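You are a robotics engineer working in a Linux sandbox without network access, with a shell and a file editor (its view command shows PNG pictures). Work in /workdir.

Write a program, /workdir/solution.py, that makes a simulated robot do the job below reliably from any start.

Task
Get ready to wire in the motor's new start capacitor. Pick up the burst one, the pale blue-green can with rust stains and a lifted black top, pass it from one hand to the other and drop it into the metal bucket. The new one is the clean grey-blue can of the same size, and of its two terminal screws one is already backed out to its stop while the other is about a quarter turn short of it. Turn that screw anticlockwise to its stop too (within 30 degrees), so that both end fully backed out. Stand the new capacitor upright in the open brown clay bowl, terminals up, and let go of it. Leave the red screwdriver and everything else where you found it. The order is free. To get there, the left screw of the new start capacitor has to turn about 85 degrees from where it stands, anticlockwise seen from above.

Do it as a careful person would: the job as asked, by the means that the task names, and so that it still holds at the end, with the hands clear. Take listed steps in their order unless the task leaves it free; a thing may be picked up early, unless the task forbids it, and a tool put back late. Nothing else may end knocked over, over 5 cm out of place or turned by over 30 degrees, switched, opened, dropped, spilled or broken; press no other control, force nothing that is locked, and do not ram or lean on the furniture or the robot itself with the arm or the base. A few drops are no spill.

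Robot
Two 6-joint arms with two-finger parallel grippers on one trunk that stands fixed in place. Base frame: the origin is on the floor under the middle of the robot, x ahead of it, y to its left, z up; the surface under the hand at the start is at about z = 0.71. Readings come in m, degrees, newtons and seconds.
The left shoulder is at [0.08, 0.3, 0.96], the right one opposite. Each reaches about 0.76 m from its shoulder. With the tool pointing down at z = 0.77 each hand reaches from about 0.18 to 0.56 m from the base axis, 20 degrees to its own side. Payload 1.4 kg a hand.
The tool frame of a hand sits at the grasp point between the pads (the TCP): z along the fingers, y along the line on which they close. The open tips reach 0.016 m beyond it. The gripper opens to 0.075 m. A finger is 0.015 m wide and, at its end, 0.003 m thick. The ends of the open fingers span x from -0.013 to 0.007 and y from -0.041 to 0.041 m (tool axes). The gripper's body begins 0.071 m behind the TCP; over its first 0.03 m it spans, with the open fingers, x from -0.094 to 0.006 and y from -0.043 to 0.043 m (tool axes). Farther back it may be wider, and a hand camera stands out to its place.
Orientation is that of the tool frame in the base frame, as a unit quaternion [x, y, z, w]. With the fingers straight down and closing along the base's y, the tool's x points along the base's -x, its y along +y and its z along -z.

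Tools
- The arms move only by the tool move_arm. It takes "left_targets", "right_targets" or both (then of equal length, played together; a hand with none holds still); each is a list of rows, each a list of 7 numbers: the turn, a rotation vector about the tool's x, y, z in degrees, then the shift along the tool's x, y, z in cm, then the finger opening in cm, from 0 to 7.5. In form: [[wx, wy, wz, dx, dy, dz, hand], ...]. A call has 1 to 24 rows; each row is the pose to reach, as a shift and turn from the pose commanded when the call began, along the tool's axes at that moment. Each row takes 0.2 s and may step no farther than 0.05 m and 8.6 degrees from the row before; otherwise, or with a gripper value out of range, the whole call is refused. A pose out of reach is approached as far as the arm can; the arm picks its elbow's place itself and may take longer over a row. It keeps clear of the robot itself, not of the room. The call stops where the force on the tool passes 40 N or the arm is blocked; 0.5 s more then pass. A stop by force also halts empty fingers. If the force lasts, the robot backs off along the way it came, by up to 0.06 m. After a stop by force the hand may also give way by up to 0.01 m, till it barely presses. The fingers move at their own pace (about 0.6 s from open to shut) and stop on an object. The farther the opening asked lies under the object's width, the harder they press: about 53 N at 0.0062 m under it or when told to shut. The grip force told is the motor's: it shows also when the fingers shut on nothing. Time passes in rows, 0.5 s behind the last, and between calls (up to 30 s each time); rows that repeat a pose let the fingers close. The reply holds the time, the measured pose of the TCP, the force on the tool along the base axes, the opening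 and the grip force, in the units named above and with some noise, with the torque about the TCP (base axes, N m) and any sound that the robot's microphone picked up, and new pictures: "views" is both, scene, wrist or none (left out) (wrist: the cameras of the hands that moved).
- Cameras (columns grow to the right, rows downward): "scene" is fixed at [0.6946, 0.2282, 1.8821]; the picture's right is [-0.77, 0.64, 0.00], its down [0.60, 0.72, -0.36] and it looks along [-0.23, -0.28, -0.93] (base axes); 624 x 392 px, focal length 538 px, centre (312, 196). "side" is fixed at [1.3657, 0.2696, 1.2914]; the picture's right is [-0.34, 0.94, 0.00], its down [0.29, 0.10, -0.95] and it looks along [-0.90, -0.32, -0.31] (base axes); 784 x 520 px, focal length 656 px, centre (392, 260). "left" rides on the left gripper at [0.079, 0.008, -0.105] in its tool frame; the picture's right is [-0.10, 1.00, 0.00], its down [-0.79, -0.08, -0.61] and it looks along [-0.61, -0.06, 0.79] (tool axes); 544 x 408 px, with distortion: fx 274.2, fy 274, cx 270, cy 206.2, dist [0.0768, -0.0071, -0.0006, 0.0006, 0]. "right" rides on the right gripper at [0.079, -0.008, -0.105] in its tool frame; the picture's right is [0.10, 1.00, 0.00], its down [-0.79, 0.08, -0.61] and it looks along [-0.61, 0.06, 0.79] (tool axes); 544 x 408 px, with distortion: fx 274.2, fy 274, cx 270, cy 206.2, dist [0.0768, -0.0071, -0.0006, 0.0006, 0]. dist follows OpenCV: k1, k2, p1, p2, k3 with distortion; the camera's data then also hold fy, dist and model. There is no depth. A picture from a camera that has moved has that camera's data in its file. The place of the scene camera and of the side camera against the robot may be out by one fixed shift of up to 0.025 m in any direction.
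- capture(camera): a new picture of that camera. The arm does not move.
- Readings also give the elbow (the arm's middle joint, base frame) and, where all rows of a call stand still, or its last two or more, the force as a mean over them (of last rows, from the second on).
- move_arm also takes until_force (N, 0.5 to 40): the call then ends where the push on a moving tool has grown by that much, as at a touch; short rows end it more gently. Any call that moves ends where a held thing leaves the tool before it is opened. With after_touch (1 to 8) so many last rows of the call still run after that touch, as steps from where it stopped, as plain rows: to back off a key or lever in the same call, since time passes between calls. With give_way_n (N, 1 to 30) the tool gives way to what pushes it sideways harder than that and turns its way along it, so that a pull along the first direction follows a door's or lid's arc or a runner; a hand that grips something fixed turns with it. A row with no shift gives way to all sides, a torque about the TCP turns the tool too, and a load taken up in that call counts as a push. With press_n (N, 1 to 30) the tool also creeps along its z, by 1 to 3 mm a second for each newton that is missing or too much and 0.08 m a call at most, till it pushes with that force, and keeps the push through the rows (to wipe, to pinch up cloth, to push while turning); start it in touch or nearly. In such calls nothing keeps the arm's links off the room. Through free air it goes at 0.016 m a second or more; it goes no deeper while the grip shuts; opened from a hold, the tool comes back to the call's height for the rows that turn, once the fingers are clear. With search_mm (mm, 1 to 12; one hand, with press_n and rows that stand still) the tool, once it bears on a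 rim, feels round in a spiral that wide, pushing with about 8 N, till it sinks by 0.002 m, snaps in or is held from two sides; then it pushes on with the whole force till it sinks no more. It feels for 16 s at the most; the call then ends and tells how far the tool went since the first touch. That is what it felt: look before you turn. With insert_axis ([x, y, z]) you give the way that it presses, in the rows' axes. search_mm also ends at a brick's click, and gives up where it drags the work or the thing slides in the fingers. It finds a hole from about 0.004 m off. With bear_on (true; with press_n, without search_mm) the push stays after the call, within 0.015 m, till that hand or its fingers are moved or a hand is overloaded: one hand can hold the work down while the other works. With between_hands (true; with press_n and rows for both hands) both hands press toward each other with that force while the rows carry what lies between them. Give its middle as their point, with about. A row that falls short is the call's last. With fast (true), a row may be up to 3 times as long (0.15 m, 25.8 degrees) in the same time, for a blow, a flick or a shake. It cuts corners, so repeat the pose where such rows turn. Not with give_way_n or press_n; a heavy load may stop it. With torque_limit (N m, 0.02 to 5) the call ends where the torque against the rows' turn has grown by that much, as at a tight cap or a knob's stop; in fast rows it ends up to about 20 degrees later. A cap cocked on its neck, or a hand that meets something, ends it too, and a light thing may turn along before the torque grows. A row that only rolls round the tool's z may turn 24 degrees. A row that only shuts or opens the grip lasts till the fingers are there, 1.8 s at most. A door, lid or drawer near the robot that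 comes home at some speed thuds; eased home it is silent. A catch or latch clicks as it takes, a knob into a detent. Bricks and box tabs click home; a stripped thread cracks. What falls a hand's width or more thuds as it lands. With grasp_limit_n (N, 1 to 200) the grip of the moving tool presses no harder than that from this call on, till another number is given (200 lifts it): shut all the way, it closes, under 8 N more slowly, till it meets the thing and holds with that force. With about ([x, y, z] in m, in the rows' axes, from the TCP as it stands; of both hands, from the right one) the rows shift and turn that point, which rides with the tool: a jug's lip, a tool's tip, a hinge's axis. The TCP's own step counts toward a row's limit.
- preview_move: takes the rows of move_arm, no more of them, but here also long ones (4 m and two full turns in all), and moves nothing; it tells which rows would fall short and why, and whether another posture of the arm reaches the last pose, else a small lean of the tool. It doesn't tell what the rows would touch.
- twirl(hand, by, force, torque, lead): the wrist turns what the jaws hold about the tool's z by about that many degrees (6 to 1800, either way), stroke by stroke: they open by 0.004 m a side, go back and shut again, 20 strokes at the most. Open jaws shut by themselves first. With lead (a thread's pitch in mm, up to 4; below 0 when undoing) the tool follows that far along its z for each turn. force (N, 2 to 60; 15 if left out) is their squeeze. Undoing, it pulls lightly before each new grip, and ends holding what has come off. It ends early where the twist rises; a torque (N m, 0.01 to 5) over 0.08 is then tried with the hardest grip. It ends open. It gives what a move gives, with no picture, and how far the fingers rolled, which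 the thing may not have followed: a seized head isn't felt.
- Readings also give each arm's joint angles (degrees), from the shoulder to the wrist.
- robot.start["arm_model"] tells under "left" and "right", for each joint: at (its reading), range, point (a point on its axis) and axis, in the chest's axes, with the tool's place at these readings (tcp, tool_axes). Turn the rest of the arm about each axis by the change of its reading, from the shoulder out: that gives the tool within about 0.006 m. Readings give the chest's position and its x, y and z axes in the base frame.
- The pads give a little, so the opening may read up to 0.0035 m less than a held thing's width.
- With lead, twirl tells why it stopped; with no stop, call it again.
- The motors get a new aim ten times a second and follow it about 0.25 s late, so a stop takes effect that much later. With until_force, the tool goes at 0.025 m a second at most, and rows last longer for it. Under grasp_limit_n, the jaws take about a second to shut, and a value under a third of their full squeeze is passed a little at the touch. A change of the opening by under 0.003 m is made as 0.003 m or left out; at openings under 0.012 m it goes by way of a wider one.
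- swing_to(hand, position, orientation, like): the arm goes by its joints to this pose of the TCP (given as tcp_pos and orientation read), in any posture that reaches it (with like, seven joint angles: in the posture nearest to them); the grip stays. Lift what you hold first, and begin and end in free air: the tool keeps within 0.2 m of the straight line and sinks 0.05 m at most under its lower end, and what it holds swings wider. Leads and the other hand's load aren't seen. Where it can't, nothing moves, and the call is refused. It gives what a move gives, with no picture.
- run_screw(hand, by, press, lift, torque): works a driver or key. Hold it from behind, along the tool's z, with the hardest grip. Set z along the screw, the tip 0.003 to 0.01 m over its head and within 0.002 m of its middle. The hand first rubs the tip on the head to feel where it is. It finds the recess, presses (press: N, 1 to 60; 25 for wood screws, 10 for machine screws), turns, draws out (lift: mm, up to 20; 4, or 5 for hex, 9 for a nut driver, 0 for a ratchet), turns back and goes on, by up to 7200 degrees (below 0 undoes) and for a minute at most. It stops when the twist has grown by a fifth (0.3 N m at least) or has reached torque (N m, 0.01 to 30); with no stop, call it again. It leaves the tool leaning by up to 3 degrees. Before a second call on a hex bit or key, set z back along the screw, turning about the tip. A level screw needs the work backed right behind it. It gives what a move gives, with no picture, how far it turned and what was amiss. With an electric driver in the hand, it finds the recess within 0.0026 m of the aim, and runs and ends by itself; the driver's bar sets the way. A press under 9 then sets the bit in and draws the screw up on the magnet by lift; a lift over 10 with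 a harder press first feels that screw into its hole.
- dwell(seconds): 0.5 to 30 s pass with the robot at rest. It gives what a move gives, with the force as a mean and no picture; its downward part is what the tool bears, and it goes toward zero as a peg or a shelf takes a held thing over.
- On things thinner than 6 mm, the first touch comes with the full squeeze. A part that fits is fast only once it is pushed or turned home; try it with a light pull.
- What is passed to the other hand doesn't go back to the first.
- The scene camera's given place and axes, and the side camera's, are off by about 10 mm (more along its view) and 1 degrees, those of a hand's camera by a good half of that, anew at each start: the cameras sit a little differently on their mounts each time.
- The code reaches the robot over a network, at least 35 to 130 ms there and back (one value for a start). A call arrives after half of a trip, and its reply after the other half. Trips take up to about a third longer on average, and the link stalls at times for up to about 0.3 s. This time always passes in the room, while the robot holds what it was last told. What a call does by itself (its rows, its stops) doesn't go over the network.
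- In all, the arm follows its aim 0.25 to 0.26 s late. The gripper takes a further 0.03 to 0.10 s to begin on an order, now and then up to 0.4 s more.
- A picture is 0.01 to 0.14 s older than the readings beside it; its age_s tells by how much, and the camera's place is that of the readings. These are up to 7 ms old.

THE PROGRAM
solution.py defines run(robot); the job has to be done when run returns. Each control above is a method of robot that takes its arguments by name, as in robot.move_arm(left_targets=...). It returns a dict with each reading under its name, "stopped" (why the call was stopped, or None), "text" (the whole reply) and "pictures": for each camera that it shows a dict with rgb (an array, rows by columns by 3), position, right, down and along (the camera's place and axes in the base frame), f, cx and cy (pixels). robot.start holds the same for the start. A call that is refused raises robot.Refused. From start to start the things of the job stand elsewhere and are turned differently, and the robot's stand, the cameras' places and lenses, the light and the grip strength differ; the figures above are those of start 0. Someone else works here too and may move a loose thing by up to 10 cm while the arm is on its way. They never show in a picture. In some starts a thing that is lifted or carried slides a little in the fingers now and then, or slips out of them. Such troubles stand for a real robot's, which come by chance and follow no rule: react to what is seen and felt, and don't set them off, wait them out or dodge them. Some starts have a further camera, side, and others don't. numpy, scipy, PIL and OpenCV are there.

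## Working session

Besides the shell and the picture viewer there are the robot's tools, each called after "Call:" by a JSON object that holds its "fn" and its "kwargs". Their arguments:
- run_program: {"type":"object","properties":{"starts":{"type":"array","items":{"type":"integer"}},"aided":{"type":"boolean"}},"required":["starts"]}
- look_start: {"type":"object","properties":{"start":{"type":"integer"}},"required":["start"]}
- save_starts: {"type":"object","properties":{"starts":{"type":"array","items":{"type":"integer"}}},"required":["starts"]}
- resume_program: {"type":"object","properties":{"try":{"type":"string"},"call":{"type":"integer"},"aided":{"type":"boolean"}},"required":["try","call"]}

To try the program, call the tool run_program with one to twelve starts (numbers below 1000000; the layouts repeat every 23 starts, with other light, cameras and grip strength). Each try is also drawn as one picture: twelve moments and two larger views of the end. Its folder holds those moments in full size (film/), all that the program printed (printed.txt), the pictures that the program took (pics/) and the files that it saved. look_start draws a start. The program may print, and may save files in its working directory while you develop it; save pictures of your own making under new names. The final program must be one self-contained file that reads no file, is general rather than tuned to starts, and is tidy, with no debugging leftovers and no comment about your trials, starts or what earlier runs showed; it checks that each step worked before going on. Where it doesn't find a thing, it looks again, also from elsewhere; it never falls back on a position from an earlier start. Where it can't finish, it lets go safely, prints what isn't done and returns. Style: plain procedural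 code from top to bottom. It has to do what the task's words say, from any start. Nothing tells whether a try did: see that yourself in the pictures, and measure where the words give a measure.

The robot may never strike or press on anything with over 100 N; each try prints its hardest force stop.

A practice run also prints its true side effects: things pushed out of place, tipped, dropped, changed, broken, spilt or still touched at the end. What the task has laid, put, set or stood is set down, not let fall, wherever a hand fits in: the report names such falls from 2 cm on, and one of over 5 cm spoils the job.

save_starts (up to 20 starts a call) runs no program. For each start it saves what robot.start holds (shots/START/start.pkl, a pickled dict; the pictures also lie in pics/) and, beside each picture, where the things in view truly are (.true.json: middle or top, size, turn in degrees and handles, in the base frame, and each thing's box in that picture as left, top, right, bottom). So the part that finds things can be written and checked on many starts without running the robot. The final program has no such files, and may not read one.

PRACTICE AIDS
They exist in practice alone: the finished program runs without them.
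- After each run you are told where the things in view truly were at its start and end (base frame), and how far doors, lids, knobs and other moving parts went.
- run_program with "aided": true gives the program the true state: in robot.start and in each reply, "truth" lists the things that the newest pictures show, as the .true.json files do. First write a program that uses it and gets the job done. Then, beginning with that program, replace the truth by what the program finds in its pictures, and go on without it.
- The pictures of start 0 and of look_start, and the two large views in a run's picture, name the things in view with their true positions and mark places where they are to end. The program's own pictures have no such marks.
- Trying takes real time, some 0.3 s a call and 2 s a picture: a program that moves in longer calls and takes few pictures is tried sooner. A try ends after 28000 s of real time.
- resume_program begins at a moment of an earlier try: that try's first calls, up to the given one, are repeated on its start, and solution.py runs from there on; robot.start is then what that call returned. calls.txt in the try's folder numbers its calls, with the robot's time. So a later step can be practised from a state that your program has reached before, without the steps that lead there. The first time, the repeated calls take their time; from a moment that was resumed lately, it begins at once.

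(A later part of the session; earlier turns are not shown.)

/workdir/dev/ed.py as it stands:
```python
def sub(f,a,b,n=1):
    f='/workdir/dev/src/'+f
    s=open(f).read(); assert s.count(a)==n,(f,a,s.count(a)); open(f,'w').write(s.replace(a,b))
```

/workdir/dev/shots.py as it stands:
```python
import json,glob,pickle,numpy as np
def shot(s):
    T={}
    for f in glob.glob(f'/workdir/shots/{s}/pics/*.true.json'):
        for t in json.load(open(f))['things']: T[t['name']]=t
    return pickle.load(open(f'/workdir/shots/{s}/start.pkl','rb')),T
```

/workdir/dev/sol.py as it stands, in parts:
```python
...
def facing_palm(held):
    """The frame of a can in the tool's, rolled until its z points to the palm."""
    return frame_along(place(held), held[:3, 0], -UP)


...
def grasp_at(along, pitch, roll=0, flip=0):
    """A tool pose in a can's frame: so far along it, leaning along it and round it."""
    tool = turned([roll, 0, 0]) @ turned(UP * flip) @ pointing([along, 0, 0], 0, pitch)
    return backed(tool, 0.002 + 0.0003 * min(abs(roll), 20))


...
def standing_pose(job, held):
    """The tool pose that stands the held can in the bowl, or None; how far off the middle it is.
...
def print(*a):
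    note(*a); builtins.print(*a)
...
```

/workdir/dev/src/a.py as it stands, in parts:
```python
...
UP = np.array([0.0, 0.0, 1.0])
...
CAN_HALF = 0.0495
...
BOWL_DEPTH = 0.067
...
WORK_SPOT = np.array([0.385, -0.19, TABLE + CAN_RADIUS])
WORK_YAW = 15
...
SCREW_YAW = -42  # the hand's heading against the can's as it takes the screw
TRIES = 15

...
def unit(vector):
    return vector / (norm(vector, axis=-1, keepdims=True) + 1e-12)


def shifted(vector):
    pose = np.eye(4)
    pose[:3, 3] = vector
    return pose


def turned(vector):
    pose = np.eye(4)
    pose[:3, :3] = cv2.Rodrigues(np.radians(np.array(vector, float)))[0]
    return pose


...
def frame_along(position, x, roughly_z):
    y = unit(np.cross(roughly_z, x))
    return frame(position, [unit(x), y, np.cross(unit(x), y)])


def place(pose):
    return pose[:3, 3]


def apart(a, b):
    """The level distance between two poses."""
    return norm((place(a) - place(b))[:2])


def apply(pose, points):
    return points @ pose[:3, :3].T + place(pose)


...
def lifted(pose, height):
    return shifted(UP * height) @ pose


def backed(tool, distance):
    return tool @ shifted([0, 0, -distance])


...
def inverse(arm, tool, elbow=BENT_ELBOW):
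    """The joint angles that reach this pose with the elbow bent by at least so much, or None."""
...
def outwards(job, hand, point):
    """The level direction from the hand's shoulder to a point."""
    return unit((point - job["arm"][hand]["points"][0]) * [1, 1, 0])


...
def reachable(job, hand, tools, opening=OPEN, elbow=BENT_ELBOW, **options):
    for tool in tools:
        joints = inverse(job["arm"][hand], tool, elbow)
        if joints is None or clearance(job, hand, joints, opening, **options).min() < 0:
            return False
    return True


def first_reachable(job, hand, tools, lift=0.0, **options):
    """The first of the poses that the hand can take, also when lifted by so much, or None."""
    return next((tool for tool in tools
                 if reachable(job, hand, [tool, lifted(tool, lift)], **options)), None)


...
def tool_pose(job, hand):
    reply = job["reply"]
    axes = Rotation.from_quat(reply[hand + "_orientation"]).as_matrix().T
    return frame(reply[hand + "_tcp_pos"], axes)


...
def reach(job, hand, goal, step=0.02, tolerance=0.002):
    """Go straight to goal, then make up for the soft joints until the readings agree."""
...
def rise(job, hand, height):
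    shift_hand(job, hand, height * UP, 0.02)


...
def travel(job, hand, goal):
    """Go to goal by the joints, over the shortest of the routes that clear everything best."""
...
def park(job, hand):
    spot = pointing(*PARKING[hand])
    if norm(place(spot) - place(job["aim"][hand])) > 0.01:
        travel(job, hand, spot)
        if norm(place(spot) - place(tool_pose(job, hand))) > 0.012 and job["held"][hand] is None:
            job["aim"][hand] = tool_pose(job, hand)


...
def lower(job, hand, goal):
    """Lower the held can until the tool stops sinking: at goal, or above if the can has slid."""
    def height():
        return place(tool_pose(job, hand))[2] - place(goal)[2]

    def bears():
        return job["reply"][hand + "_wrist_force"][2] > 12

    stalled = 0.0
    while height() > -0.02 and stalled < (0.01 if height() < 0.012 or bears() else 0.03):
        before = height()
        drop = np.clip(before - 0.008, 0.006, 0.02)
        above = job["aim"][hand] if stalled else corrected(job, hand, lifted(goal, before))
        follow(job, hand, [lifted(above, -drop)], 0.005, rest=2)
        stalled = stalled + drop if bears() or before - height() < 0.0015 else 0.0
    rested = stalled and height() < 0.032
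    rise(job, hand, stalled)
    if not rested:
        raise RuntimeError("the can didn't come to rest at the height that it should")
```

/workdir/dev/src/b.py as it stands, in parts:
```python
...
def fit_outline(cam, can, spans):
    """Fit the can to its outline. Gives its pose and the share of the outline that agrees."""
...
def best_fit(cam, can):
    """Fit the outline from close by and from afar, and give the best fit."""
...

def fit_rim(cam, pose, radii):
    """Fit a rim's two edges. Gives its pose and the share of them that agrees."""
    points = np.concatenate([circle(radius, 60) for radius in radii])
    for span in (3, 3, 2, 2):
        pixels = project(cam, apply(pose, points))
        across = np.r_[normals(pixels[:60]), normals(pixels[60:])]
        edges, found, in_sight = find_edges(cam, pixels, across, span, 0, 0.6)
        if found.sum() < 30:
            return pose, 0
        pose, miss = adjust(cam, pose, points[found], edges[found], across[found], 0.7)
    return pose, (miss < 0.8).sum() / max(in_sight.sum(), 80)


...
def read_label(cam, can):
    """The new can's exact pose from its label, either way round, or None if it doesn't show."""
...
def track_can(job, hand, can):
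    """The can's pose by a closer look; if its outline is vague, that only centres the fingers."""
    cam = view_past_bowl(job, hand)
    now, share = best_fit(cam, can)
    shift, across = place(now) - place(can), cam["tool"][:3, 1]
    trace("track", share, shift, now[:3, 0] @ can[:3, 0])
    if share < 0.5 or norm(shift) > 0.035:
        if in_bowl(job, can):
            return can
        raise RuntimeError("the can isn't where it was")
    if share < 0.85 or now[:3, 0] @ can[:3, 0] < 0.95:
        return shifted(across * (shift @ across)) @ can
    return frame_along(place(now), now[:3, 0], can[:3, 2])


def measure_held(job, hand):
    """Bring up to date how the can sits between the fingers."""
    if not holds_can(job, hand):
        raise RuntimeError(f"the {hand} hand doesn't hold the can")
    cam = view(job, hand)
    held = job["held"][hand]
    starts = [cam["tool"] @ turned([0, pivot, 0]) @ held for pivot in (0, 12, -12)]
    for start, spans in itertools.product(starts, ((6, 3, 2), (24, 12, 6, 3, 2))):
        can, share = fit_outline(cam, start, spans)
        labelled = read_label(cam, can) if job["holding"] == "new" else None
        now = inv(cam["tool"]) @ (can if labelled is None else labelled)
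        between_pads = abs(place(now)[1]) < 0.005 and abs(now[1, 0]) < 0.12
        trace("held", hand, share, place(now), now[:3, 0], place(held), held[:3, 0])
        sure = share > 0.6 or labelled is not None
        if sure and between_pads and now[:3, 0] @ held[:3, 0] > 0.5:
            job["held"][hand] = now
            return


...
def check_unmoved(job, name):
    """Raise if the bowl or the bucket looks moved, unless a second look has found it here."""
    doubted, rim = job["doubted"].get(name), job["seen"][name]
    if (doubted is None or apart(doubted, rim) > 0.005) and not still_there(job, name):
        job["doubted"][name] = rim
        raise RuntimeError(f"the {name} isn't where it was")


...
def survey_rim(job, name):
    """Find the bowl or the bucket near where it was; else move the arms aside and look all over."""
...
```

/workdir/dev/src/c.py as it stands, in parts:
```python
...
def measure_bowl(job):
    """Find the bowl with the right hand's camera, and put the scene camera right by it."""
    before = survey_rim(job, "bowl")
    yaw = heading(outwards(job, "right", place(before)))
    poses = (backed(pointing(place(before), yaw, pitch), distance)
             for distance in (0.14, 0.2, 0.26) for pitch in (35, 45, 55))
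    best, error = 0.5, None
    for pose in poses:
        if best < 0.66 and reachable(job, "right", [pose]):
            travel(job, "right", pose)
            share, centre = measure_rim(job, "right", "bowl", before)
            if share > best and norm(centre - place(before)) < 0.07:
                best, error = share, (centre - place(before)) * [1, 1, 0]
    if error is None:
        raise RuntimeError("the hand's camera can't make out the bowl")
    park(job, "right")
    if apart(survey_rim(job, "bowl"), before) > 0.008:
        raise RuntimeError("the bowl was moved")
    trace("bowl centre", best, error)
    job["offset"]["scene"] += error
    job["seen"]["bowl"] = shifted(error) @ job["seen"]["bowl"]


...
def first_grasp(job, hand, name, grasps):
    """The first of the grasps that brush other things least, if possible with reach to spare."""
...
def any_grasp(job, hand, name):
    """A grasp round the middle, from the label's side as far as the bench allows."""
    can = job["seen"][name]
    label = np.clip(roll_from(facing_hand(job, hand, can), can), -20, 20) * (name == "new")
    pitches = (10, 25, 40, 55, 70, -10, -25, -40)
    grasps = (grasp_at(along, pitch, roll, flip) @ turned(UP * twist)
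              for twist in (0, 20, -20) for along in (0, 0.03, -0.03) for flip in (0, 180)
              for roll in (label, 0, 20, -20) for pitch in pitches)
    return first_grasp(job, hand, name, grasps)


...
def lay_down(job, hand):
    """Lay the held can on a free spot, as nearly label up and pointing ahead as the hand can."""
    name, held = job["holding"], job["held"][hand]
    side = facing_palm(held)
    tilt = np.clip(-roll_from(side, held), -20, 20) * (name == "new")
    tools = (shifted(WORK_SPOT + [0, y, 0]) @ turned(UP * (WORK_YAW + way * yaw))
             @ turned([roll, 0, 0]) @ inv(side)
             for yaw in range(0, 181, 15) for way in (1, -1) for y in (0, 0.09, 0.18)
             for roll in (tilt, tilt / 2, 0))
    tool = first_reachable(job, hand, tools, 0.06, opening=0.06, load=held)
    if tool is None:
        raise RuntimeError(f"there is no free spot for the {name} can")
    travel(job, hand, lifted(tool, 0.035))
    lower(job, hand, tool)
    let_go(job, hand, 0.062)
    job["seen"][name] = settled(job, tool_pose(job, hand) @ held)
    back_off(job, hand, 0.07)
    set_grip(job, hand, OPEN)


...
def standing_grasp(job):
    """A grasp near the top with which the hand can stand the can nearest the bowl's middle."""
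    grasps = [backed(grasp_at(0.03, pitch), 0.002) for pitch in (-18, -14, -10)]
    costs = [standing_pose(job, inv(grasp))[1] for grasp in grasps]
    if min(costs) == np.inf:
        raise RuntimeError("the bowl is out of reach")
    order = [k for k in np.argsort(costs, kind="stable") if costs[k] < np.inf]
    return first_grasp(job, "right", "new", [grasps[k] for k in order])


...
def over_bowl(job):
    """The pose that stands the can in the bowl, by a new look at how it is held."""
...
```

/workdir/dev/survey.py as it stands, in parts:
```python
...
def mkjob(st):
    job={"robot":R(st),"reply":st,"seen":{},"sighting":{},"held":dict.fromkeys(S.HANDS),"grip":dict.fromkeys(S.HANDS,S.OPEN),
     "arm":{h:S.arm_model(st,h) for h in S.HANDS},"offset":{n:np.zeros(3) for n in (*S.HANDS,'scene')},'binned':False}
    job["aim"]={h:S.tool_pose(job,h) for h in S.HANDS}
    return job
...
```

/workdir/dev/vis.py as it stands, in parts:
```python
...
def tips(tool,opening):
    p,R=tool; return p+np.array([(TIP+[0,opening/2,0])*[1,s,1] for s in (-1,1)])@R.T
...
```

View /workdir/dev/m1.png

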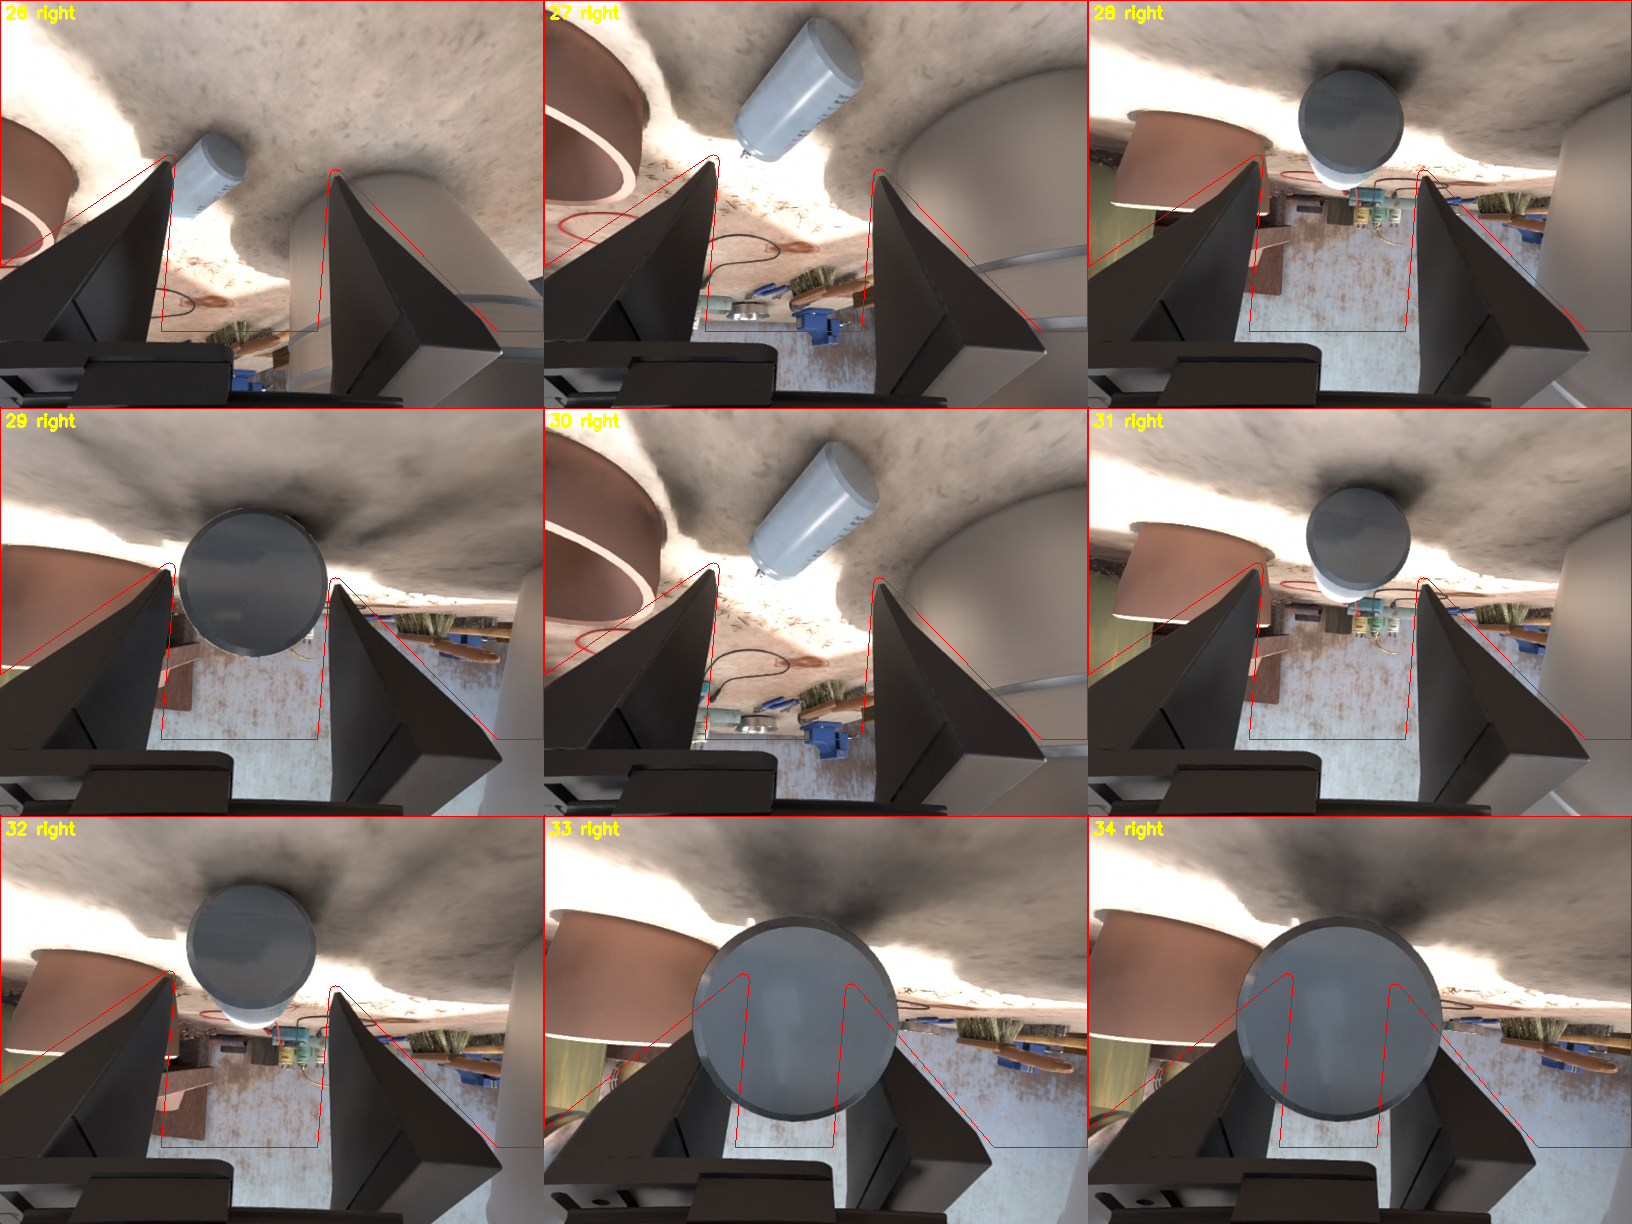

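```bash
cd /workdir; grep -l "bowl was moved\|bowl isn't where\|bucket isn't where" runs/*/printed.txt; cd dev; cat > t27.py <<'E'
from survey import *
import itertools
st,T=shot(0); job=mkjob(st); inv=np.linalg.inv
job['seen']={'bucket':S.shifted([0.6,0.25,0.968]),'bowl':S.shifted([0.75,-0.15,0.786])}
def lay(held,xs=(0,)):
    side=S.facing_palm(held)
    opts=[(x,y,yaw*way) for x in xs for yaw in range(0,181,15) for way in (1,-1) for y in (0,0.09,0.18)]
    for x,y,yaw in opts:
        t=S.shifted(S.WORK_SPOT+[x,y,0])@S.turned(S.UP*(S.WORK_YAW+yaw))@inv(side)
        if S.first_reachable(job,'right',[t],0.06,opening=0.06,load=held) is not None: return (x,y,yaw)
for pitch in (10,25,40,55,60,65,70,-10,-25,-40,-55):
    print(pitch,[lay(inv(S.grasp_at(al,pitch,0,flip)),(0,0.06,0.12)) for flip in (0,180) for al in (0,0.03,-0.03)])
sh=job['arm']['right']['points'][0]; print(sh)
for ang in (0,22):
  for d in np.arange(0.74,0.80,0.005):
    job['seen']['bowl']=S.shifted(np.r_[sh[:2]+d*np.array([np.cos(np.radians(ang)),np.sin(np.radians(ang))]),0.786])
    print(ang,round(d,3),[round(S.standing_pose(job,inv(S.backed(S.grasp_at(0.03,p),0.002)))[1],3) for p in (-18,-14,-10,-6)])
E
python3 t27.py; grep -n "bowl centre\|sight bowl" /workdir/runs/035_start4004/trace.txt | head -12
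```

```text
runs/012_start1/printed.txt
runs/015_start1/printed.txt
runs/017_start63/printed.txt
runs/033_start141/printed.txt
runs/034_start2099/printed.txt
runs/035_start4004/printed.txt
10 [(0, 0, 0), (0, 0, 0), (0, 0, 0), (0, 0.18, -45), (0, 0.09, -45), (0, 0.18, -45)]
25 [(0, 0, 0), (0, 0, 0), (0, 0, 0), (0, 0.18, -45), (0, 0.18, -45), (0, 0.09, -60)]
40 [(0, 0, 0), (0, 0, 0), (0, 0, 0), (0, 0.18, -60), (0, 0.18, -60), (0, 0.18, -60)]
55 [(0, 0, 0), (0, 0, 0), (0, 0, 0), (0, 0.09, -75), (0, 0.18, -60), (0, 0.18, -75)]
60 [None, None, None, None, None, None]
65 [None, None, None, None, None, None]
70 [None, None, None, None, None, None]
-10 [(0, 0, 0), (0, 0, 0), (0, 0, 0), (0, 0.18, -30), (0, 0.18, -30), (0, 0.09, -45)]
-25 [(0, 0, 0), (0, 0, 30), (0, 0, 0), (0, 0.18, -30), (0, 0.18, -30), (0, 0.09, -45)]
-40 [(0, 0, 60), (0, 0, -60), (0, 0, 45), (0, 0.18, -30), (0, 0.18, -30), (0, 0.18, -30)]
-55 [None, None, None, None, None, None]
[ 0.0601 -0.3001  0.9192]
0 0.74 [0.0, 0.0, 0.0, 0.0]
0 0.745 [0.0, 0.0, 0.0, 0.0]
0 0.75 [0.003, 0.0, 0.0, 0.0]
0 0.755 [0.008, 0.003, 0.0, 0.0]
0 0.76 [0.013, 0.008, 0.003, 0.0]
0 0.765 [0.018, 0.013, 0.008, 0.005]
0 0.77 [inf, 0.018, 0.013, 0.01]
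0 0.775 [inf, inf, 0.018, 0.015]
0 0.78 [inf, inf, inf, inf]
0 0.785 [inf, inf, inf, inf]
0 0.79 [inf, inf, inf, inf]
0 0.795 [inf, inf, inf, inf]
0 0.8 [inf, inf, inf, inf]
22 0.74 [0.0, 0.0, 0.0, 0.0]
22 0.745 [0.0, 0.0, 0.0, 0.0]
22 0.75 [0.003, 0.0, 0.0, 0.0]
22 0.755 [0.008, 0.003, 0.0, 0.0]
22 0.76 [0.013, 0.008, 0.003, 0.0]
22 0.765 [0.018, 0.013, 0.008, 0.005]
22 0.77 [inf, 0.018, 0.013, 0.01]
22 0.775 [inf, inf, 0.018, 0.015]
22 0.78 [inf, inf, inf, inf]
22 0.785 [inf, inf, inf, inf]
22 0.79 [inf, inf, inf, inf]
22 0.795 [inf, inf, inf, inf]
22 0.8 [inf, inf, inf, inf]
15:    sight bowl 0.6275 [ 0.7924 -0.0842  0.786 ]
21:    sight bowl 0.6201 [0.8183 0.0092 0.786 ]
35:    sight bowl 0.6213 [0.8182 0.0091 0.786 ]
41:    sight bowl 0.6187 [0.8181 0.0092 0.786 ]
42:    bowl centre 0.7667 [-0.023  -0.0082 -0.    ]
46:    sight bowl 0.6233 [0.7949 0.0009 0.786 ]
235:    sight bowl 0.6229 [0.7949 0.0009 0.786 ]
248:    sight bowl 0.6237 [0.795  0.0008 0.786 ]
261:    sight bowl 0.6242 [0.7948 0.0008 0.786 ]
274:    sight bowl 0.6222 [0.7949 0.0009 0.786 ]
287:    sight bowl 0.6225 [0.7949 0.0009 0.786 ]
300:    sight bowl 0.6222 [0.795  0.0008 0.786 ]
```

```bash
cd /workdir/dev; cp -r src src_035; python3 - <<'E'
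from ed import sub
# end-on views
sub('b.py','''def fit_rim(cam, pose, radii):''','''def steadied(cam, before, fitted):
    """The fitted pose; but a can seen end-on doesn't show its axis, only where that end is."""
    facing = unit(place(cam["pose"]) - place(before)) @ before[:3, 0]
    end = np.array([np.sign(facing) * CAN_HALF, 0, 0])
    return fitted if abs(facing) < 0.92 else shifted(apply(fitted, end) - apply(before, end)) @ before


def fit_rim(cam, pose, radii):''')
sub('b.py','''    now, share = best_fit(cam, can)
    shift, across''','''    now, share = best_fit(cam, can)
    now = steadied(cam, can, now)
    shift, across''')
sub('b.py','''    if share < 0.85 or now[:3, 0] @ can[:3, 0] < 0.95:''','''    if share < 0.85 or now[:3, 0] @ can[:3, 0] < 0.95 or abs(now[2, 0] - can[2, 0]) > 0.15:''')
sub('b.py','''        can, share = fit_outline(cam, start, spans)
        labelled = read_label(cam, can) if job["holding"] == "new" else None
        now = inv(cam["tool"]) @ (can if labelled is None else labelled)''','''        can, share = fit_outline(cam, start, spans)
        can = steadied(cam, cam["tool"] @ held, can)
        labelled = read_label(cam, can) if job["holding"] == "new" else None
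        now = inv(cam["tool"]) @ (can if labelled is None else labelled)''')
# steep grasps last
sub('c.py','''    pitches = (10, 25, 40, 55, 70, -10, -25, -40)
    grasps = (grasp_at(along, pitch, roll, flip) @ turned(UP * twist)
              for twist in (0, 20, -20) for along in (0, 0.03, -0.03) for flip in (0, 180)
              for roll in (label, 0, 20, -20) for pitch in pitches)''','''    grasps = (grasp_at(along, pitch, roll, flip) @ turned(UP * twist)
              for twist in (0, 20, -20) for pitches in ((10, 25, 40, -10, -25, -40), (52,))
              for along in (0, -0.03, 0.03) for flip in (0, 180)
              for roll in (label, 0, 20, -20) for pitch in pitches)''')
# laying down, tipped if need be
sub('c.py','''    tools = (shifted(WORK_SPOT + [0, y, 0]) @ turned(UP * (WORK_YAW + way * yaw))
             @ turned([roll, 0, 0]) @ inv(side)
             for yaw''','''    tools = (shifted(WORK_SPOT + [0, y, z]) @ turned(UP * (WORK_YAW + way * yaw))
             @ turned([0, slant, 0]) @ turned([roll, 0, 0]) @ inv(side)
             for slant, z in ((0, 0), (20, 0.015), (-20, 0.015), (40, 0.026), (-40, 0.026))
             for yaw''')
sub('a.py','''    rise(job, hand, stalled)
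''','''    rise(job, hand, max(stalled, (place(tool_pose(job, hand)) - place(job["aim"][hand]))[2]))
''')
E
cd /workdir; python3 dev/build.py; cd dev; cat > t28.py <<'E'
from survey import *
st,T=shot(0); job=mkjob(st); inv=np.linalg.inv; UP=S.UP
sh=job['arm']['right']['points'][0]
for p in (-18,-14,-10):
  held=inv(S.backed(S.grasp_at(0.03,p),0.002))
  hold=S.shifted([S.CAN_HALF,0,0])@inv(S.facing_palm(held))
  for short,h,sl in ((0.008,0.045,30),(0.008,0.045,20),(0.008,0.045,40),(0.008,-0.012,30),(0.008,-0.012,20),(0.02,-0.045,10),(0.02,-0.045,15),(0.055,-0.045,0)):
    ok=[]
    for d in np.arange(0.76,0.85,0.0025):
        out=np.array([np.cos(0.35),np.sin(0.35),0]); bowl=np.r_[sh[:2],0.786]+d*out
        t=S.frame_along(bowl-short*out+h*UP,UP,-out)@S.turned([0,-sl,0])@hold
        if S.reachable(job,'right',[t],0.05): ok.append(d)
    print(p,short,h,sl,np.round([ok[0],ok[-1]],3) if ok else None, S.inverse(job['arm']['right'],t@S.shifted([0,0,-0.07])))
print(job['arm']['right']['limits'])
E
python3 t28.py
```

```text
1643 lines
-18 0.008 0.045 30 [0.76  0.822] [ 20.0535  76.4229  62.2701 -60.693   90.       0.    ]
-18 0.008 0.045 20 [0.76  0.812] [ 20.0535  70.7244  58.5133 -41.2377  90.       0.    ]
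-18 0.008 0.045 40 [0.76 0.82] [ 20.0535  87.2857  55.1112 -74.3969  90.       0.    ]
-18 0.008 -0.012 30 [0.76 0.81] [ 20.0535  86.8545  54.5179 -63.3724  90.       0.    ]
-18 0.008 -0.012 20 [0.76  0.805] [ 20.0535  79.2376  54.9239 -46.1615  90.       0.    ]
-18 0.02 -0.045 10 [0.76  0.797] [ 20.0535  78.9371  49.2148 -30.1519  90.       0.    ]
-18 0.02 -0.045 15 [0.76  0.805] [ 20.0535  79.4651  55.3637 -41.8288  90.       0.    ]
-18 0.055 -0.045 0 [0.76  0.805] [ 20.0535  71.2939  52.2485 -15.5424  90.       0.    ]
-14 0.008 0.045 30 [0.76  0.817] [ 20.0535  80.7813  58.5591 -65.3404  90.       0.    ]
-14 0.008 0.045 20 [0.76  0.812] [ 20.0535  73.3716  58.5318 -47.9034  90.       0.    ]
-14 0.008 0.045 40 [0.76 0.81] [ 20.0535  93.7096  46.3096 -76.0193  90.       0.    ]
-14 0.008 -0.012 30 [0.76  0.805] [ 20.0535  92.2409  48.3331 -66.574   90.       0.    ]
-14 0.008 -0.012 20 [0.76  0.805] [ 20.0535  82.6415  53.2716 -51.9131  90.       0.    ]
-14 0.02 -0.045 10 [0.76 0.8 ] [ 20.0535  80.6436  50.9838 -37.6273  90.       0.    ]
-14 0.02 -0.045 15 [0.76  0.805] [ 20.0535  82.338   54.8514 -48.1894  90.       0.    ]
-14 0.055 -0.045 0 [0.76 0.81] [ 20.0535  71.0901  57.6385 -24.7285  90.       0.    ]
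-10 0.008 0.045 30 [0.76  0.812] [ 20.0535  85.8901  53.0104 -68.9005  90.       0.    ]
-10 0.008 0.045 20 [0.76  0.812] [ 20.0535  76.7331  57.0329 -53.766   90.       0.    ]
-10 0.008 0.045 40 [0.767 0.8  ] [ 20.0535 102.7787  31.6526 -74.4313  90.       0.    ]
-10 0.008 -0.012 30 None [ 20.0535  99.145   38.6852 -67.8302  90.       0.    ]
-10 0.008 -0.012 20 [0.76  0.802] [ 20.0535  86.8611  49.7992 -56.6603  90.       0.    ]
-10 0.02 -0.045 10 [0.76 0.8 ] [ 20.0535  83.253   50.9469 -44.1999  90.       0.    ]
-10 0.02 -0.045 15 None [ 20.0535  85.9823  52.6744 -53.6567  90.       0.    ]
-10 0.055 -0.045 0 [0.76  0.815] [ 20.0535  71.9295  61.1725 -33.102   90.       0.    ]
[[-145.  170.]
 [ -85.  115.]
 [   5.  172.]
 [ -85.   85.]
 [   5.  175.]
 [-115.  115.]]
```

```bash
cd /workdir/dev; python3 - <<'E'
from ed import sub
sub('b.py','''    return fitted if abs(facing) < 0.92 else shifted(apply(fitted, end) - apply(before, end)) @ before
''','''    shift = apply(fitted, end) - apply(before, end)
    return fitted if abs(facing) < 0.92 else shifted(shift) @ before
''')
sub('c.py','''    if min(costs) == np.inf:
        raise RuntimeError("the bowl is out of reach")
    order = [k for k in np.argsort(costs, kind="stable") if costs[k] < np.inf]
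    return first_grasp(job, "right", "new", [grasps[k] for k in order])
''','''    order = [k for k in np.argsort(costs, kind="stable") if costs[k] < np.inf] or [1, 0]
    return first_grasp(job, "right", "new", [grasps[k] for k in order])


def draw_bowl(job):
    """Dip the held can into a bowl that stands just out of reach, and draw it some 3 cm nearer.

    The can goes in at a slant, which reaches farther, and pulls low down, so that nothing tips.
    """
    bowl = place(job["seen"]["bowl"])
    out = outwards(job, "right", bowl)
    hold = shifted([CAN_HALF, 0, 0]) @ inv(facing_palm(job["held"]["right"]))
    path = [frame_along(bowl - short * out + height * UP, UP, -out) @ turned([0, -slant, 0]) @ hold
            for short, height, slant in DRAWING]
    if not reachable(job, "right", path[:1]):
        raise RuntimeError("the bowl is out of reach")
    travel(job, "right", path[0])
    check_unmoved(job, "bowl")
    for tool in path[1:]:
        reach(job, "right", tool, 0.008, 0.005)
    park(job, "right")
    survey_rim(job, "bowl")
''')
sub('c.py','''    survey_rim(job, "bowl")
    travel(job, "right", lifted(over_bowl(job), BOWL_DEPTH + 0.05))''','''    if apart(survey_rim(job, "bowl"), shifted(job["arm"]["right"]["points"][0])) > STANDING_REACH:
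        draw_bowl(job)
    travel(job, "right", lifted(over_bowl(job), BOWL_DEPTH + 0.05))''')
sub('a.py','''TRIES = 15''','''STANDING_REACH = 0.772  # how far from its shoulder the right hand can stand the can in the bowl
# The way of the can's foot as it draws the bowl: how far short of its middle, how high, the slant.
DRAWING = [(0.012, 0.05, 20), (0.012, 0.025, 20), (0.014, -0.015, 20), (0.027, -0.042, 10),
           (0.055, -0.042, 0), (0.045, 0.04, 0)]
TRIES = 15''')
E
cd /workdir; python3 dev/build.py; awk 'length>100' dev/src/[abc].py; grep -n "Done: the new capacitor's left" -B6 -A4 runs/035_start4004/trace.txt | cut -c1-150; cat dev/build.py
```

```text
1667 lines
221-  143 t216.6 r set_grip<turn_screw p [ 0.444 -0.163  0.75 ] err [1. 2. 7.] [ 0.1 -0.3  1.1] F [-0.5, 0.5, -0.3] o 0.0127 q [ 24.  50.  87.  44.  8
222-  144 t219.0 r turn_screw<succeeds p [ 0.441 -0.166  0.788] err [-3.  0. -6.] [-1.1  0.5  0.2] F [-0.6, 0.3, -2.6] o 0.0127 q [ 24.  46.  84.  51.
223-  view 49 right (call 145)
224-    label 0.9133 64 0.0681
225-  146 t221.3 r set_grip<turn_screw p [ 0.442 -0.166  0.788] err [-2.  0. -5.] [-0.9  0.4  0.2] F [2.7, 1.2, -1.5] o 0.0748 q [ 24.  46.  84.  51. 
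226-    slot 10 0.1571 96.7484
227:Done: the new capacitor's left screw is backed out
228-  147 t224.5 r travel<succeeds p [ 0.358 -0.209  0.849] err [ 0.  1. -2.] [-0.2  0.7 -0.4] F [2.9, 1.6, -0.6] o 0.0748 q [ 17.  12. 122.  32.  90.
229-  view 50 right (call 148)
230-    outline new [ 0.3873 -0.2008  0.735 ] [ 0.3864 -0.1987  0.7339] 1.0
231-    label 0.934 77 0.0748
import sys,re,textwrap
def source(final):
    s=''.join(open(f'/workdir/dev/src/{k}.py').read() for k in 'abc')
    lab=open('/workdir/dev/label.b85').read().strip()
    s=s.replace('@LABEL@','\n'.join('    "%s"'%lab[i:i+90] for i in range(0,len(lab),90)))
    if final: return re.sub(r'(?m)^ *trace\(.*\n','',s)
    return s+open('/workdir/dev/src/dev.py').read()
if __name__=='__main__':
    final='final' in sys.argv
    s=source(final)
    for a in sys.argv[1:]:
        if a.endswith('.py'): s+=open(a).read()
    if 'resume' in sys.argv:
        import pickle,base64,glob
        k=sys.argv.index('resume'); run,vid,code=sys.argv[k+1:k+4]
        d=sorted(glob.glob(f'/workdir/runs/{run}*'))[0]
        st=pickle.load(open(d+'/log.pkl','rb'))[int(vid)][2]
        print('call', re.search(rf'view {vid} \w+ \(call (\d+)',open(d+('/trace.txt' if glob.glob(d+'/trace.txt') else '/printed.txt')).read()).group(1), d)
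        sys.path.insert(0,'/workdir/dev'); from sheet import load; L=load(run)
        import zlib
        st['sighting']={k:dict(L[i][1],id=0) for k,i in st.get('sighting',{}).items()}; st.setdefault('set down',False); st.setdefault('doubted',{})
        s+=f"\nimport zlib\ndef _run(robot):\n    job=pickle.loads(zlib.decompress(base64.b64decode({base64.b64encode(zlib.compress(pickle.dumps(st)))!r}))); job['robot']=robot\n    for c in job['sighting'].values(): c['rgb']=c['rgb'].astype(np.float32); c['log']=np.log(c['rgb']+12); c['clear']=c['clear'].astype(np.float32)\n"+textwrap.indent(code,'    ')+'\n'
    open('/workdir/solution.py','w').write(s); print(len(s.splitlines()),'lines')
    open('/workdir/dev/sol.py','w').write(source(False))
```

```bash
cd /workdir; python3 dev/build.py resume 035_start4004 50 "print(attempt(job, stand_new_can, 3)); attempt(job, put_down, 3)"
```

```text
call 148 /workdir/runs/035_start4004
1673 lines
```

Call:
{"fn": "resume_program", "kwargs": {"try": "035_start4004", "call": 148}}

```text
start 4004: the program ran to its end; ended at 316 s after 62 calls; force stops 0; side effects: clay dish was pushed out of place; picture: runs/036_start4004/film.png
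truly, at the start (base frame, m): burst start capacitor middle [0.511, -0.14, 0.735], turned -90.0 degrees; metal bucket middle [0.567, 0.432, 0.84], turned -130.0 degrees; new start capacitor middle [0.529, 0.0, 0.735], turned -90.0 degrees; clay bowl middle [0.77, -0.095, 0.748], turned 135.0 degrees; red screwdriver middle [0.502, -0.347, 0.723], turned -90.0 degrees; metal bucket handle middle [0.496, 0.492, 0.945], turned to 93.0 degrees (shut 93.0, open -93.0); left screw of the burst start capacitor middle [0.567, -0.13, 0.736], turned to 300.0 degrees (shut 0.0, open 1200.0); right screw of the new start capacitor middle [0.583, -0.009, 0.737], turned to 1200.0 degrees (shut 0.0, open 1200.0)
truly, at the end (base frame, m): burst start capacitor middle [0.58, 0.438, 0.739], turned -79.0 degrees; metal bucket middle [0.567, 0.432, 0.84], turned -130.0 degrees; new start capacitor middle [0.743, -0.015, 0.776], turned -59.0 degrees; clay bowl middle [0.756, -0.014, 0.748], turned 138.0 degrees; metal bucket handle middle [0.496, 0.492, 0.945], turned to 93.0 degrees (shut 93.0, open -93.0); red screwdriver middle [0.502, -0.347, 0.723], turned -90.0 degrees; left screw of the burst start capacitor middle [0.525, 0.43, 0.748], turned to 300.0 degrees (shut 0.0, open 1200.0)
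truly, parts that move: metal bucket handle turns from 93 (shut) to -93 (open) degrees: 93 at the start, 93 to 93 on the way, 93 at the end; left screw of the burst start capacitor turns from 0 (shut) to 1200 (open) degrees: 300 at the start, 300 to 300 on the way, 300 at the end; right screw of the new start capacitor turns from 0 (shut) to 1200 (open) degrees: 1200 at the start, 1200 to 1200 on the way, 1200 at the end; blue reset button slides from 0 (shut) to 6 (open) mm: -0 at the start, -0 to -0 on the way, -0 at the end; green start button slides from 0 (shut) to 6 (open) mm: -0 at the start, -0 to -0 on the way, -0 at the end; left screw of the new start capacitor turns from 0 (shut) to 1200 (open) degrees: 1199.9 at the start, 1199.9 to 1199.9 on the way, 1199.9 at the end
stand_new_can: the right hand was held back on its way
True
```

```bash
cd /workdir; grep -v "^  view\|label " runs/036_start4004/trace.txt | sed -n '12,80p' | cut -c1-170
```

```text
  10 t236.1 r reach<pick_up p [ 0.413 -0.186  0.746] err [2. 1. 4.] [-0.2 -0.5  0.2] F [0.7, 0.4, 1.2] o 0.0748 q [19. 62. 70. 63. 91. -6.]
  11 t237.3 r reach<pick_up p [ 0.41  -0.186  0.74 ] err [1. 2. 3.] [-0.3 -0.3  0.1] F [-4.1, -1.1, 1.3] o 0.0748 q [19. 62. 70. 63. 91. -6.]
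  12 t238.4 r reach<pick_up p [ 0.41  -0.187  0.739] err [-0.  1. -1.] [-0.3 -0.1  0.1] F [2.3, 0.9, -0.6] o 0.0748 q [19. 62. 71. 62. 92. -6.]
  13 t239.6 r reach<pick_up p [ 0.41  -0.188  0.739] err [-2.  1. -4.] [-0.4  0.1  0.1] F [0.7, 0.9, -1.2] o 0.0748 q [19. 62. 71. 62. 92. -6.]
  14 t241.9 r set_grip<close_on p [ 0.41  -0.188  0.739] err [-1.  0. -4.] [-0.1  0.1  0.1] F [-2.7, -1.7, 0.3] o 0.0494 q [19. 62. 71. 62. 92. -6.]
  15 t243.3 r shift_hand<rise p [ 0.414 -0.187  0.784] err [  2.   1. -13.] [-0.  -0.   0.1] F [2.5, 1.4, -3.3] o 0.0494 q [19. 58. 68. 69. 92. -6.]
    held right 0.8143 [0.0261 0.     0.0112] [-0.9674  0.0051 -0.2533] [0.0286 0.     0.0083] [-0.9695  0.     -0.245 ]
    sight bowl 0.6212 [0.7949 0.0009 0.786 ]
  19 t250.4 r travel<draw_bowl p [ 0.751 -0.018  0.888] err [ -4.  -3. -19.] [0.3 4.4 0. ] F [1.4, 0.0, 0.8] o 0.0494 q [ 22.  75.  53. -38.  90.   0.]
    still bowl 0.2517 0.9936
  21 t252.1 r reach<draw_bowl p [ 0.75  -0.018  0.856] err [ -5.  -3. -26.] [ 0.4  4.8 -0. ] F [-7.5, -3.3, 1.2] o 0.0494 q [ 22.  79.  51. -41.  90.   0.]
  22 t253.8 r reach<draw_bowl p [ 0.756 -0.015  0.878] err [ -3.  -2. -31.] [0.  5.3 0. ] F [-7.9, -4.0, 0.9] o 0.0494 q [ 22.  80.  49. -44.  90.   0.]
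  23 t256.4 r reach<draw_bowl p [ 0.752 -0.017  0.835] err [-2. -1. -8.] [0.  2.  0.1] F [-4.4, -1.9, 2.8] o 0.0494 q [ 22.  85.  47. -45.  90.   0.]
  24 t257.5 r reach<draw_bowl p [ 0.753 -0.017  0.832] err [ -2.  -1. -18.] [0.1 3.4 0.2] F [-8.2, -3.8, 2.5] o 0.0494 q [ 22.  86.  46. -46.  90.   0.]
  25 t258.9 r reach<draw_bowl p [ 0.753 -0.017  0.832] err [ -2.  -1. -28.] [0.1 4.6 0.2] F [-4.7, -1.6, 0.5] o 0.0494 q [ 22.  86.  46. -46.  90.   0.]
  26 t260.2 r reach<draw_bowl p [ 0.753 -0.017  0.834] err [ -2.  -2. -36.] [0.2 5.4 0.1] F [3.7, 1.4, -2.6] o 0.0494 q [ 22.  86.  46. -46.  90.   0.]
  27 t262.4 r reach<draw_bowl p [ 0.752 -0.018  0.811] err [-2. -1. -8.] [0.  0.9 0.1] F [-3.0, -1.2, -0.2] o 0.0494 q [ 22.  85.  44. -33.  90.   0.]
  28 t263.8 r reach<draw_bowl p [ 0.752 -0.017  0.811] err [ -4.  -2. -17.] [0.1 2.2 0.2] F [-7.7, -2.9, 0.6] o 0.0494 q [ 22.  85.  43. -32.  90.   0.]
  29 t265.1 r reach<draw_bowl p [ 0.752 -0.017  0.811] err [ -5.  -3. -25.] [0.1 3.9 0.1] F [-8.4, -3.0, 1.6] o 0.0494 q [ 22.  85.  42. -31.  90.   0.]
  30 t266.5 r reach<draw_bowl p [ 0.752 -0.016  0.812] err [ -6.  -3. -33.] [0.2 5.1 0. ] F [4.6, 1.0, -3.7] o 0.0494 q [ 22.  85.  43. -32.  90.   0.]
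  31 t268.0 r reach<draw_bowl p [ 0.74  -0.023  0.806] err [ -1.  -1. -16.] [0.  0.4 0. ] F [-5.1, -1.6, -1.5] o 0.0494 q [ 22.  80.  46. -21.  90.   0.]
  32 t269.4 r reach<draw_bowl p [ 0.736 -0.023  0.809] err [ -4.  -2. -29.] [-0.1  2.5 -0.1] F [7.2, 2.4, -5.7] o 0.0494 q [ 22.  78.  47. -18.  90.   0.]
  33 t270.8 r reach<draw_bowl p [ 0.735 -0.024  0.812] err [ -9.  -4. -38.] [-0.2  4.6 -0.1] F [4.0, 1.4, -4.3] o 0.0494 q [ 22.  78.  48. -19.  90.   0.]
  34 t272.1 r reach<draw_bowl p [ 0.736 -0.024  0.815] err [-12.  -6. -45.] [0.1 6.  0. ] F [3.1, 2.5, -3.6] o 0.0494 q [ 22.  78.  48. -20.  90.   0.]
  35 t274.1 r reach<draw_bowl p [ 0.74  -0.022  0.862] err [ -9.  -4. -42.] [0.1 5.3 0.1] F [-6.5, -2.7, -3.8] o 0.0494 q [22. 75. 38. -4. 90.  0.]
stand_new_can: the right hand was held back on its way
  36 t275.8 l set_grip<free_hand p [0.239 0.462 1.06 ] err [-1.  2.  0.] [ 0.  -0.3  0.2] F [-0.1, 0.3, 0.6] o 0.0748 q [-42. -18. 102.  70.  91.   3.]
    held right 0.7907 [0.0254 0.0002 0.0132] [-0.9513  0.0003 -0.3082] [0.0261 0.     0.0112] [-0.9674  0.0051 -0.2533]
    sight bowl 0.2095 [0.8145 0.1225 0.786 ]
  39 t277.5 r shift_hand<rise p [ 0.743 -0.021  0.9  ] err [ -7.  -3. -44.] [0.1 5.3 0.1] F [-1.1, -1.1, -3.3] o 0.0494 q [22. 75. 31.  5. 90.  0.]
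  41 t284.9 r travel<park p [ 0.305 -0.424  0.892] err [ 5. -4. -9.] [0.  0.1 0.2] F [1.6, -0.6, -2.3] o 0.0491 q [-27.  13. 110.  57.  90.  -2.]
    sight bowl 0.6525 [ 0.7528 -0.0127  0.786 ]
    held right 0.9885 [0.0243 0.0002 0.0179] [-0.9123 -0.0006 -0.4096] [0.0254 0.0002 0.0132] [-0.9513  0.0003 -0.3082]
  44 t289.3 r travel<stand_new_can p [ 0.726 -0.024  0.895] err [-11.  -4. -20.] [-0.3  3.9  0.1] F [-8.7, -3.8, -1.9] o 0.0491 q [22. 71. 35.  9. 90.  0.]
    held right 0.7024 [0.0244 0.0002 0.018 ] [-0.9133 -0.0005 -0.4072] [0.0243 0.0002 0.0179] [-0.9123 -0.0006 -0.4096]
  46 t291.0 r stand_new_can<succeeds p [ 0.739 -0.02   0.886] err [ -9.  -4. -19.] [-0.1  3.8  0.1] F [-2.7, -1.5, -0.2] o 0.0491 q [22. 75. 33.  3. 90.  0.]
    still bowl 0.0092 0.9825
    held right 0.8118 [0.0244 0.0002 0.018 ] [-0.9137 -0.0006 -0.4064] [0.0244 0.0002 0.018 ] [-0.9133 -0.0005 -0.4072]
  49 t293.3 r lower<stand_new_can p [ 0.738 -0.019  0.869] err [ -7.  -3. -16.] [0.1 3.4 0.1] F [0.8, 1.0, 0.1] o 0.0491 q [22. 75. 37. -1. 90.  0.]
  50 t295.3 r lower<stand_new_can p [ 0.736 -0.02   0.848] err [ -7.  -3. -16.] [-0.1  3.5  0.1] F [-3.5, -1.3, 0.4] o 0.0491 q [22. 76. 39. -4. 90.  0.]
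  51 t297.0 r lower<stand_new_can p [ 0.733 -0.02   0.82 ] err [-10.  -4. -24.] [-0.3  4.8  0.2] F [-7.1, -3.6, -0.1] o 0.0489 q [23. 78. 39. -5. 90.  0.]
  52 t298.6 r lower<stand_new_can p [ 0.736 -0.02   0.805] err [-10.  -4. -26.] [0.1 4.9 0.1] F [-8.6, -2.9, -0.7] o 0.0489 q [23. 81. 39. -8. 90. -0.]
  53 t299.9 r lower<stand_new_can p [ 0.739 -0.019  0.806] err [ -8.  -3. -19.] [0.2 4.  0.2] F [-6.5, -2.4, 0.2] o 0.0489 q [22. 82. 38. -9. 90.  0.]
  54 t301.3 r lower<stand_new_can p [ 0.74  -0.019  0.804] err [ -7.  -3. -15.] [0.2 3.6 0.2] F [-0.7, -1.1, 0.1] o 0.0489 q [ 22.  82.  38. -10.  90.   0.]
  55 t302.6 r lower<stand_new_can p [ 0.738 -0.019  0.798] err [ -5.  -2. -14.] [0.2 2.4 0.2] F [5.1, 2.6, -1.2] o 0.0489 q [ 22.  82.  38. -11.  90.   0.]
  56 t304.0 r lower<stand_new_can p [ 0.738 -0.018  0.798] err [-3. -1. -9.] [0.2 2.  0.2] F [-7.4, -2.5, 1.5] o 0.0489 q [22. 83. 37. -9. 90. -0.]
  57 t305.4 r lower<stand_new_can p [ 0.738 -0.019  0.797] err [-3. -1. -3.] [0.2 1.7 0.1] F [-1.9, -0.4, 1.1] o 0.0489 q [ 22.  83.  37. -10.  90.  -0.]
  58 t306.3 r shift_hand<rise p [ 0.739 -0.019  0.798] err [ -3.  -1. -14.] [0.2 1.7 0.1] F [8.7, 4.6, -3.3] o 0.0489 q [ 22.  83.  37. -10.  90.  -0.]
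  59 t309.1 r set_grip<let_go p [ 0.738 -0.018  0.798] err [ -3.  -0. -15.] [0.2 1.8 0.2] F [-0.1, 0.1, 0.2] o 0.0748 q [ 23.  83.  37. -10.  90.  -0.]
  60 t311.3 r stand_new_can<succeeds p [ 0.688 -0.04   0.835] err [ -1.  -0. -11.] [0.2 1.1 0.2] F [6.6, 2.1, -2.3] o 0.0748 q [ 22.  61.  73. -25.  90.  -0.]
  61 t315.5 r travel<park p [ 0.305 -0.419  0.898] err [ 5.  1. -2.] [0.1 0.3 0.1] F [3.3, -1.6, -0.3] o 0.0748 q [-26.  13. 109.  58.  90.  -1.]
    sight bowl 0.6781 [ 0.7543 -0.012   0.786 ]
    top 0.7302
True
```

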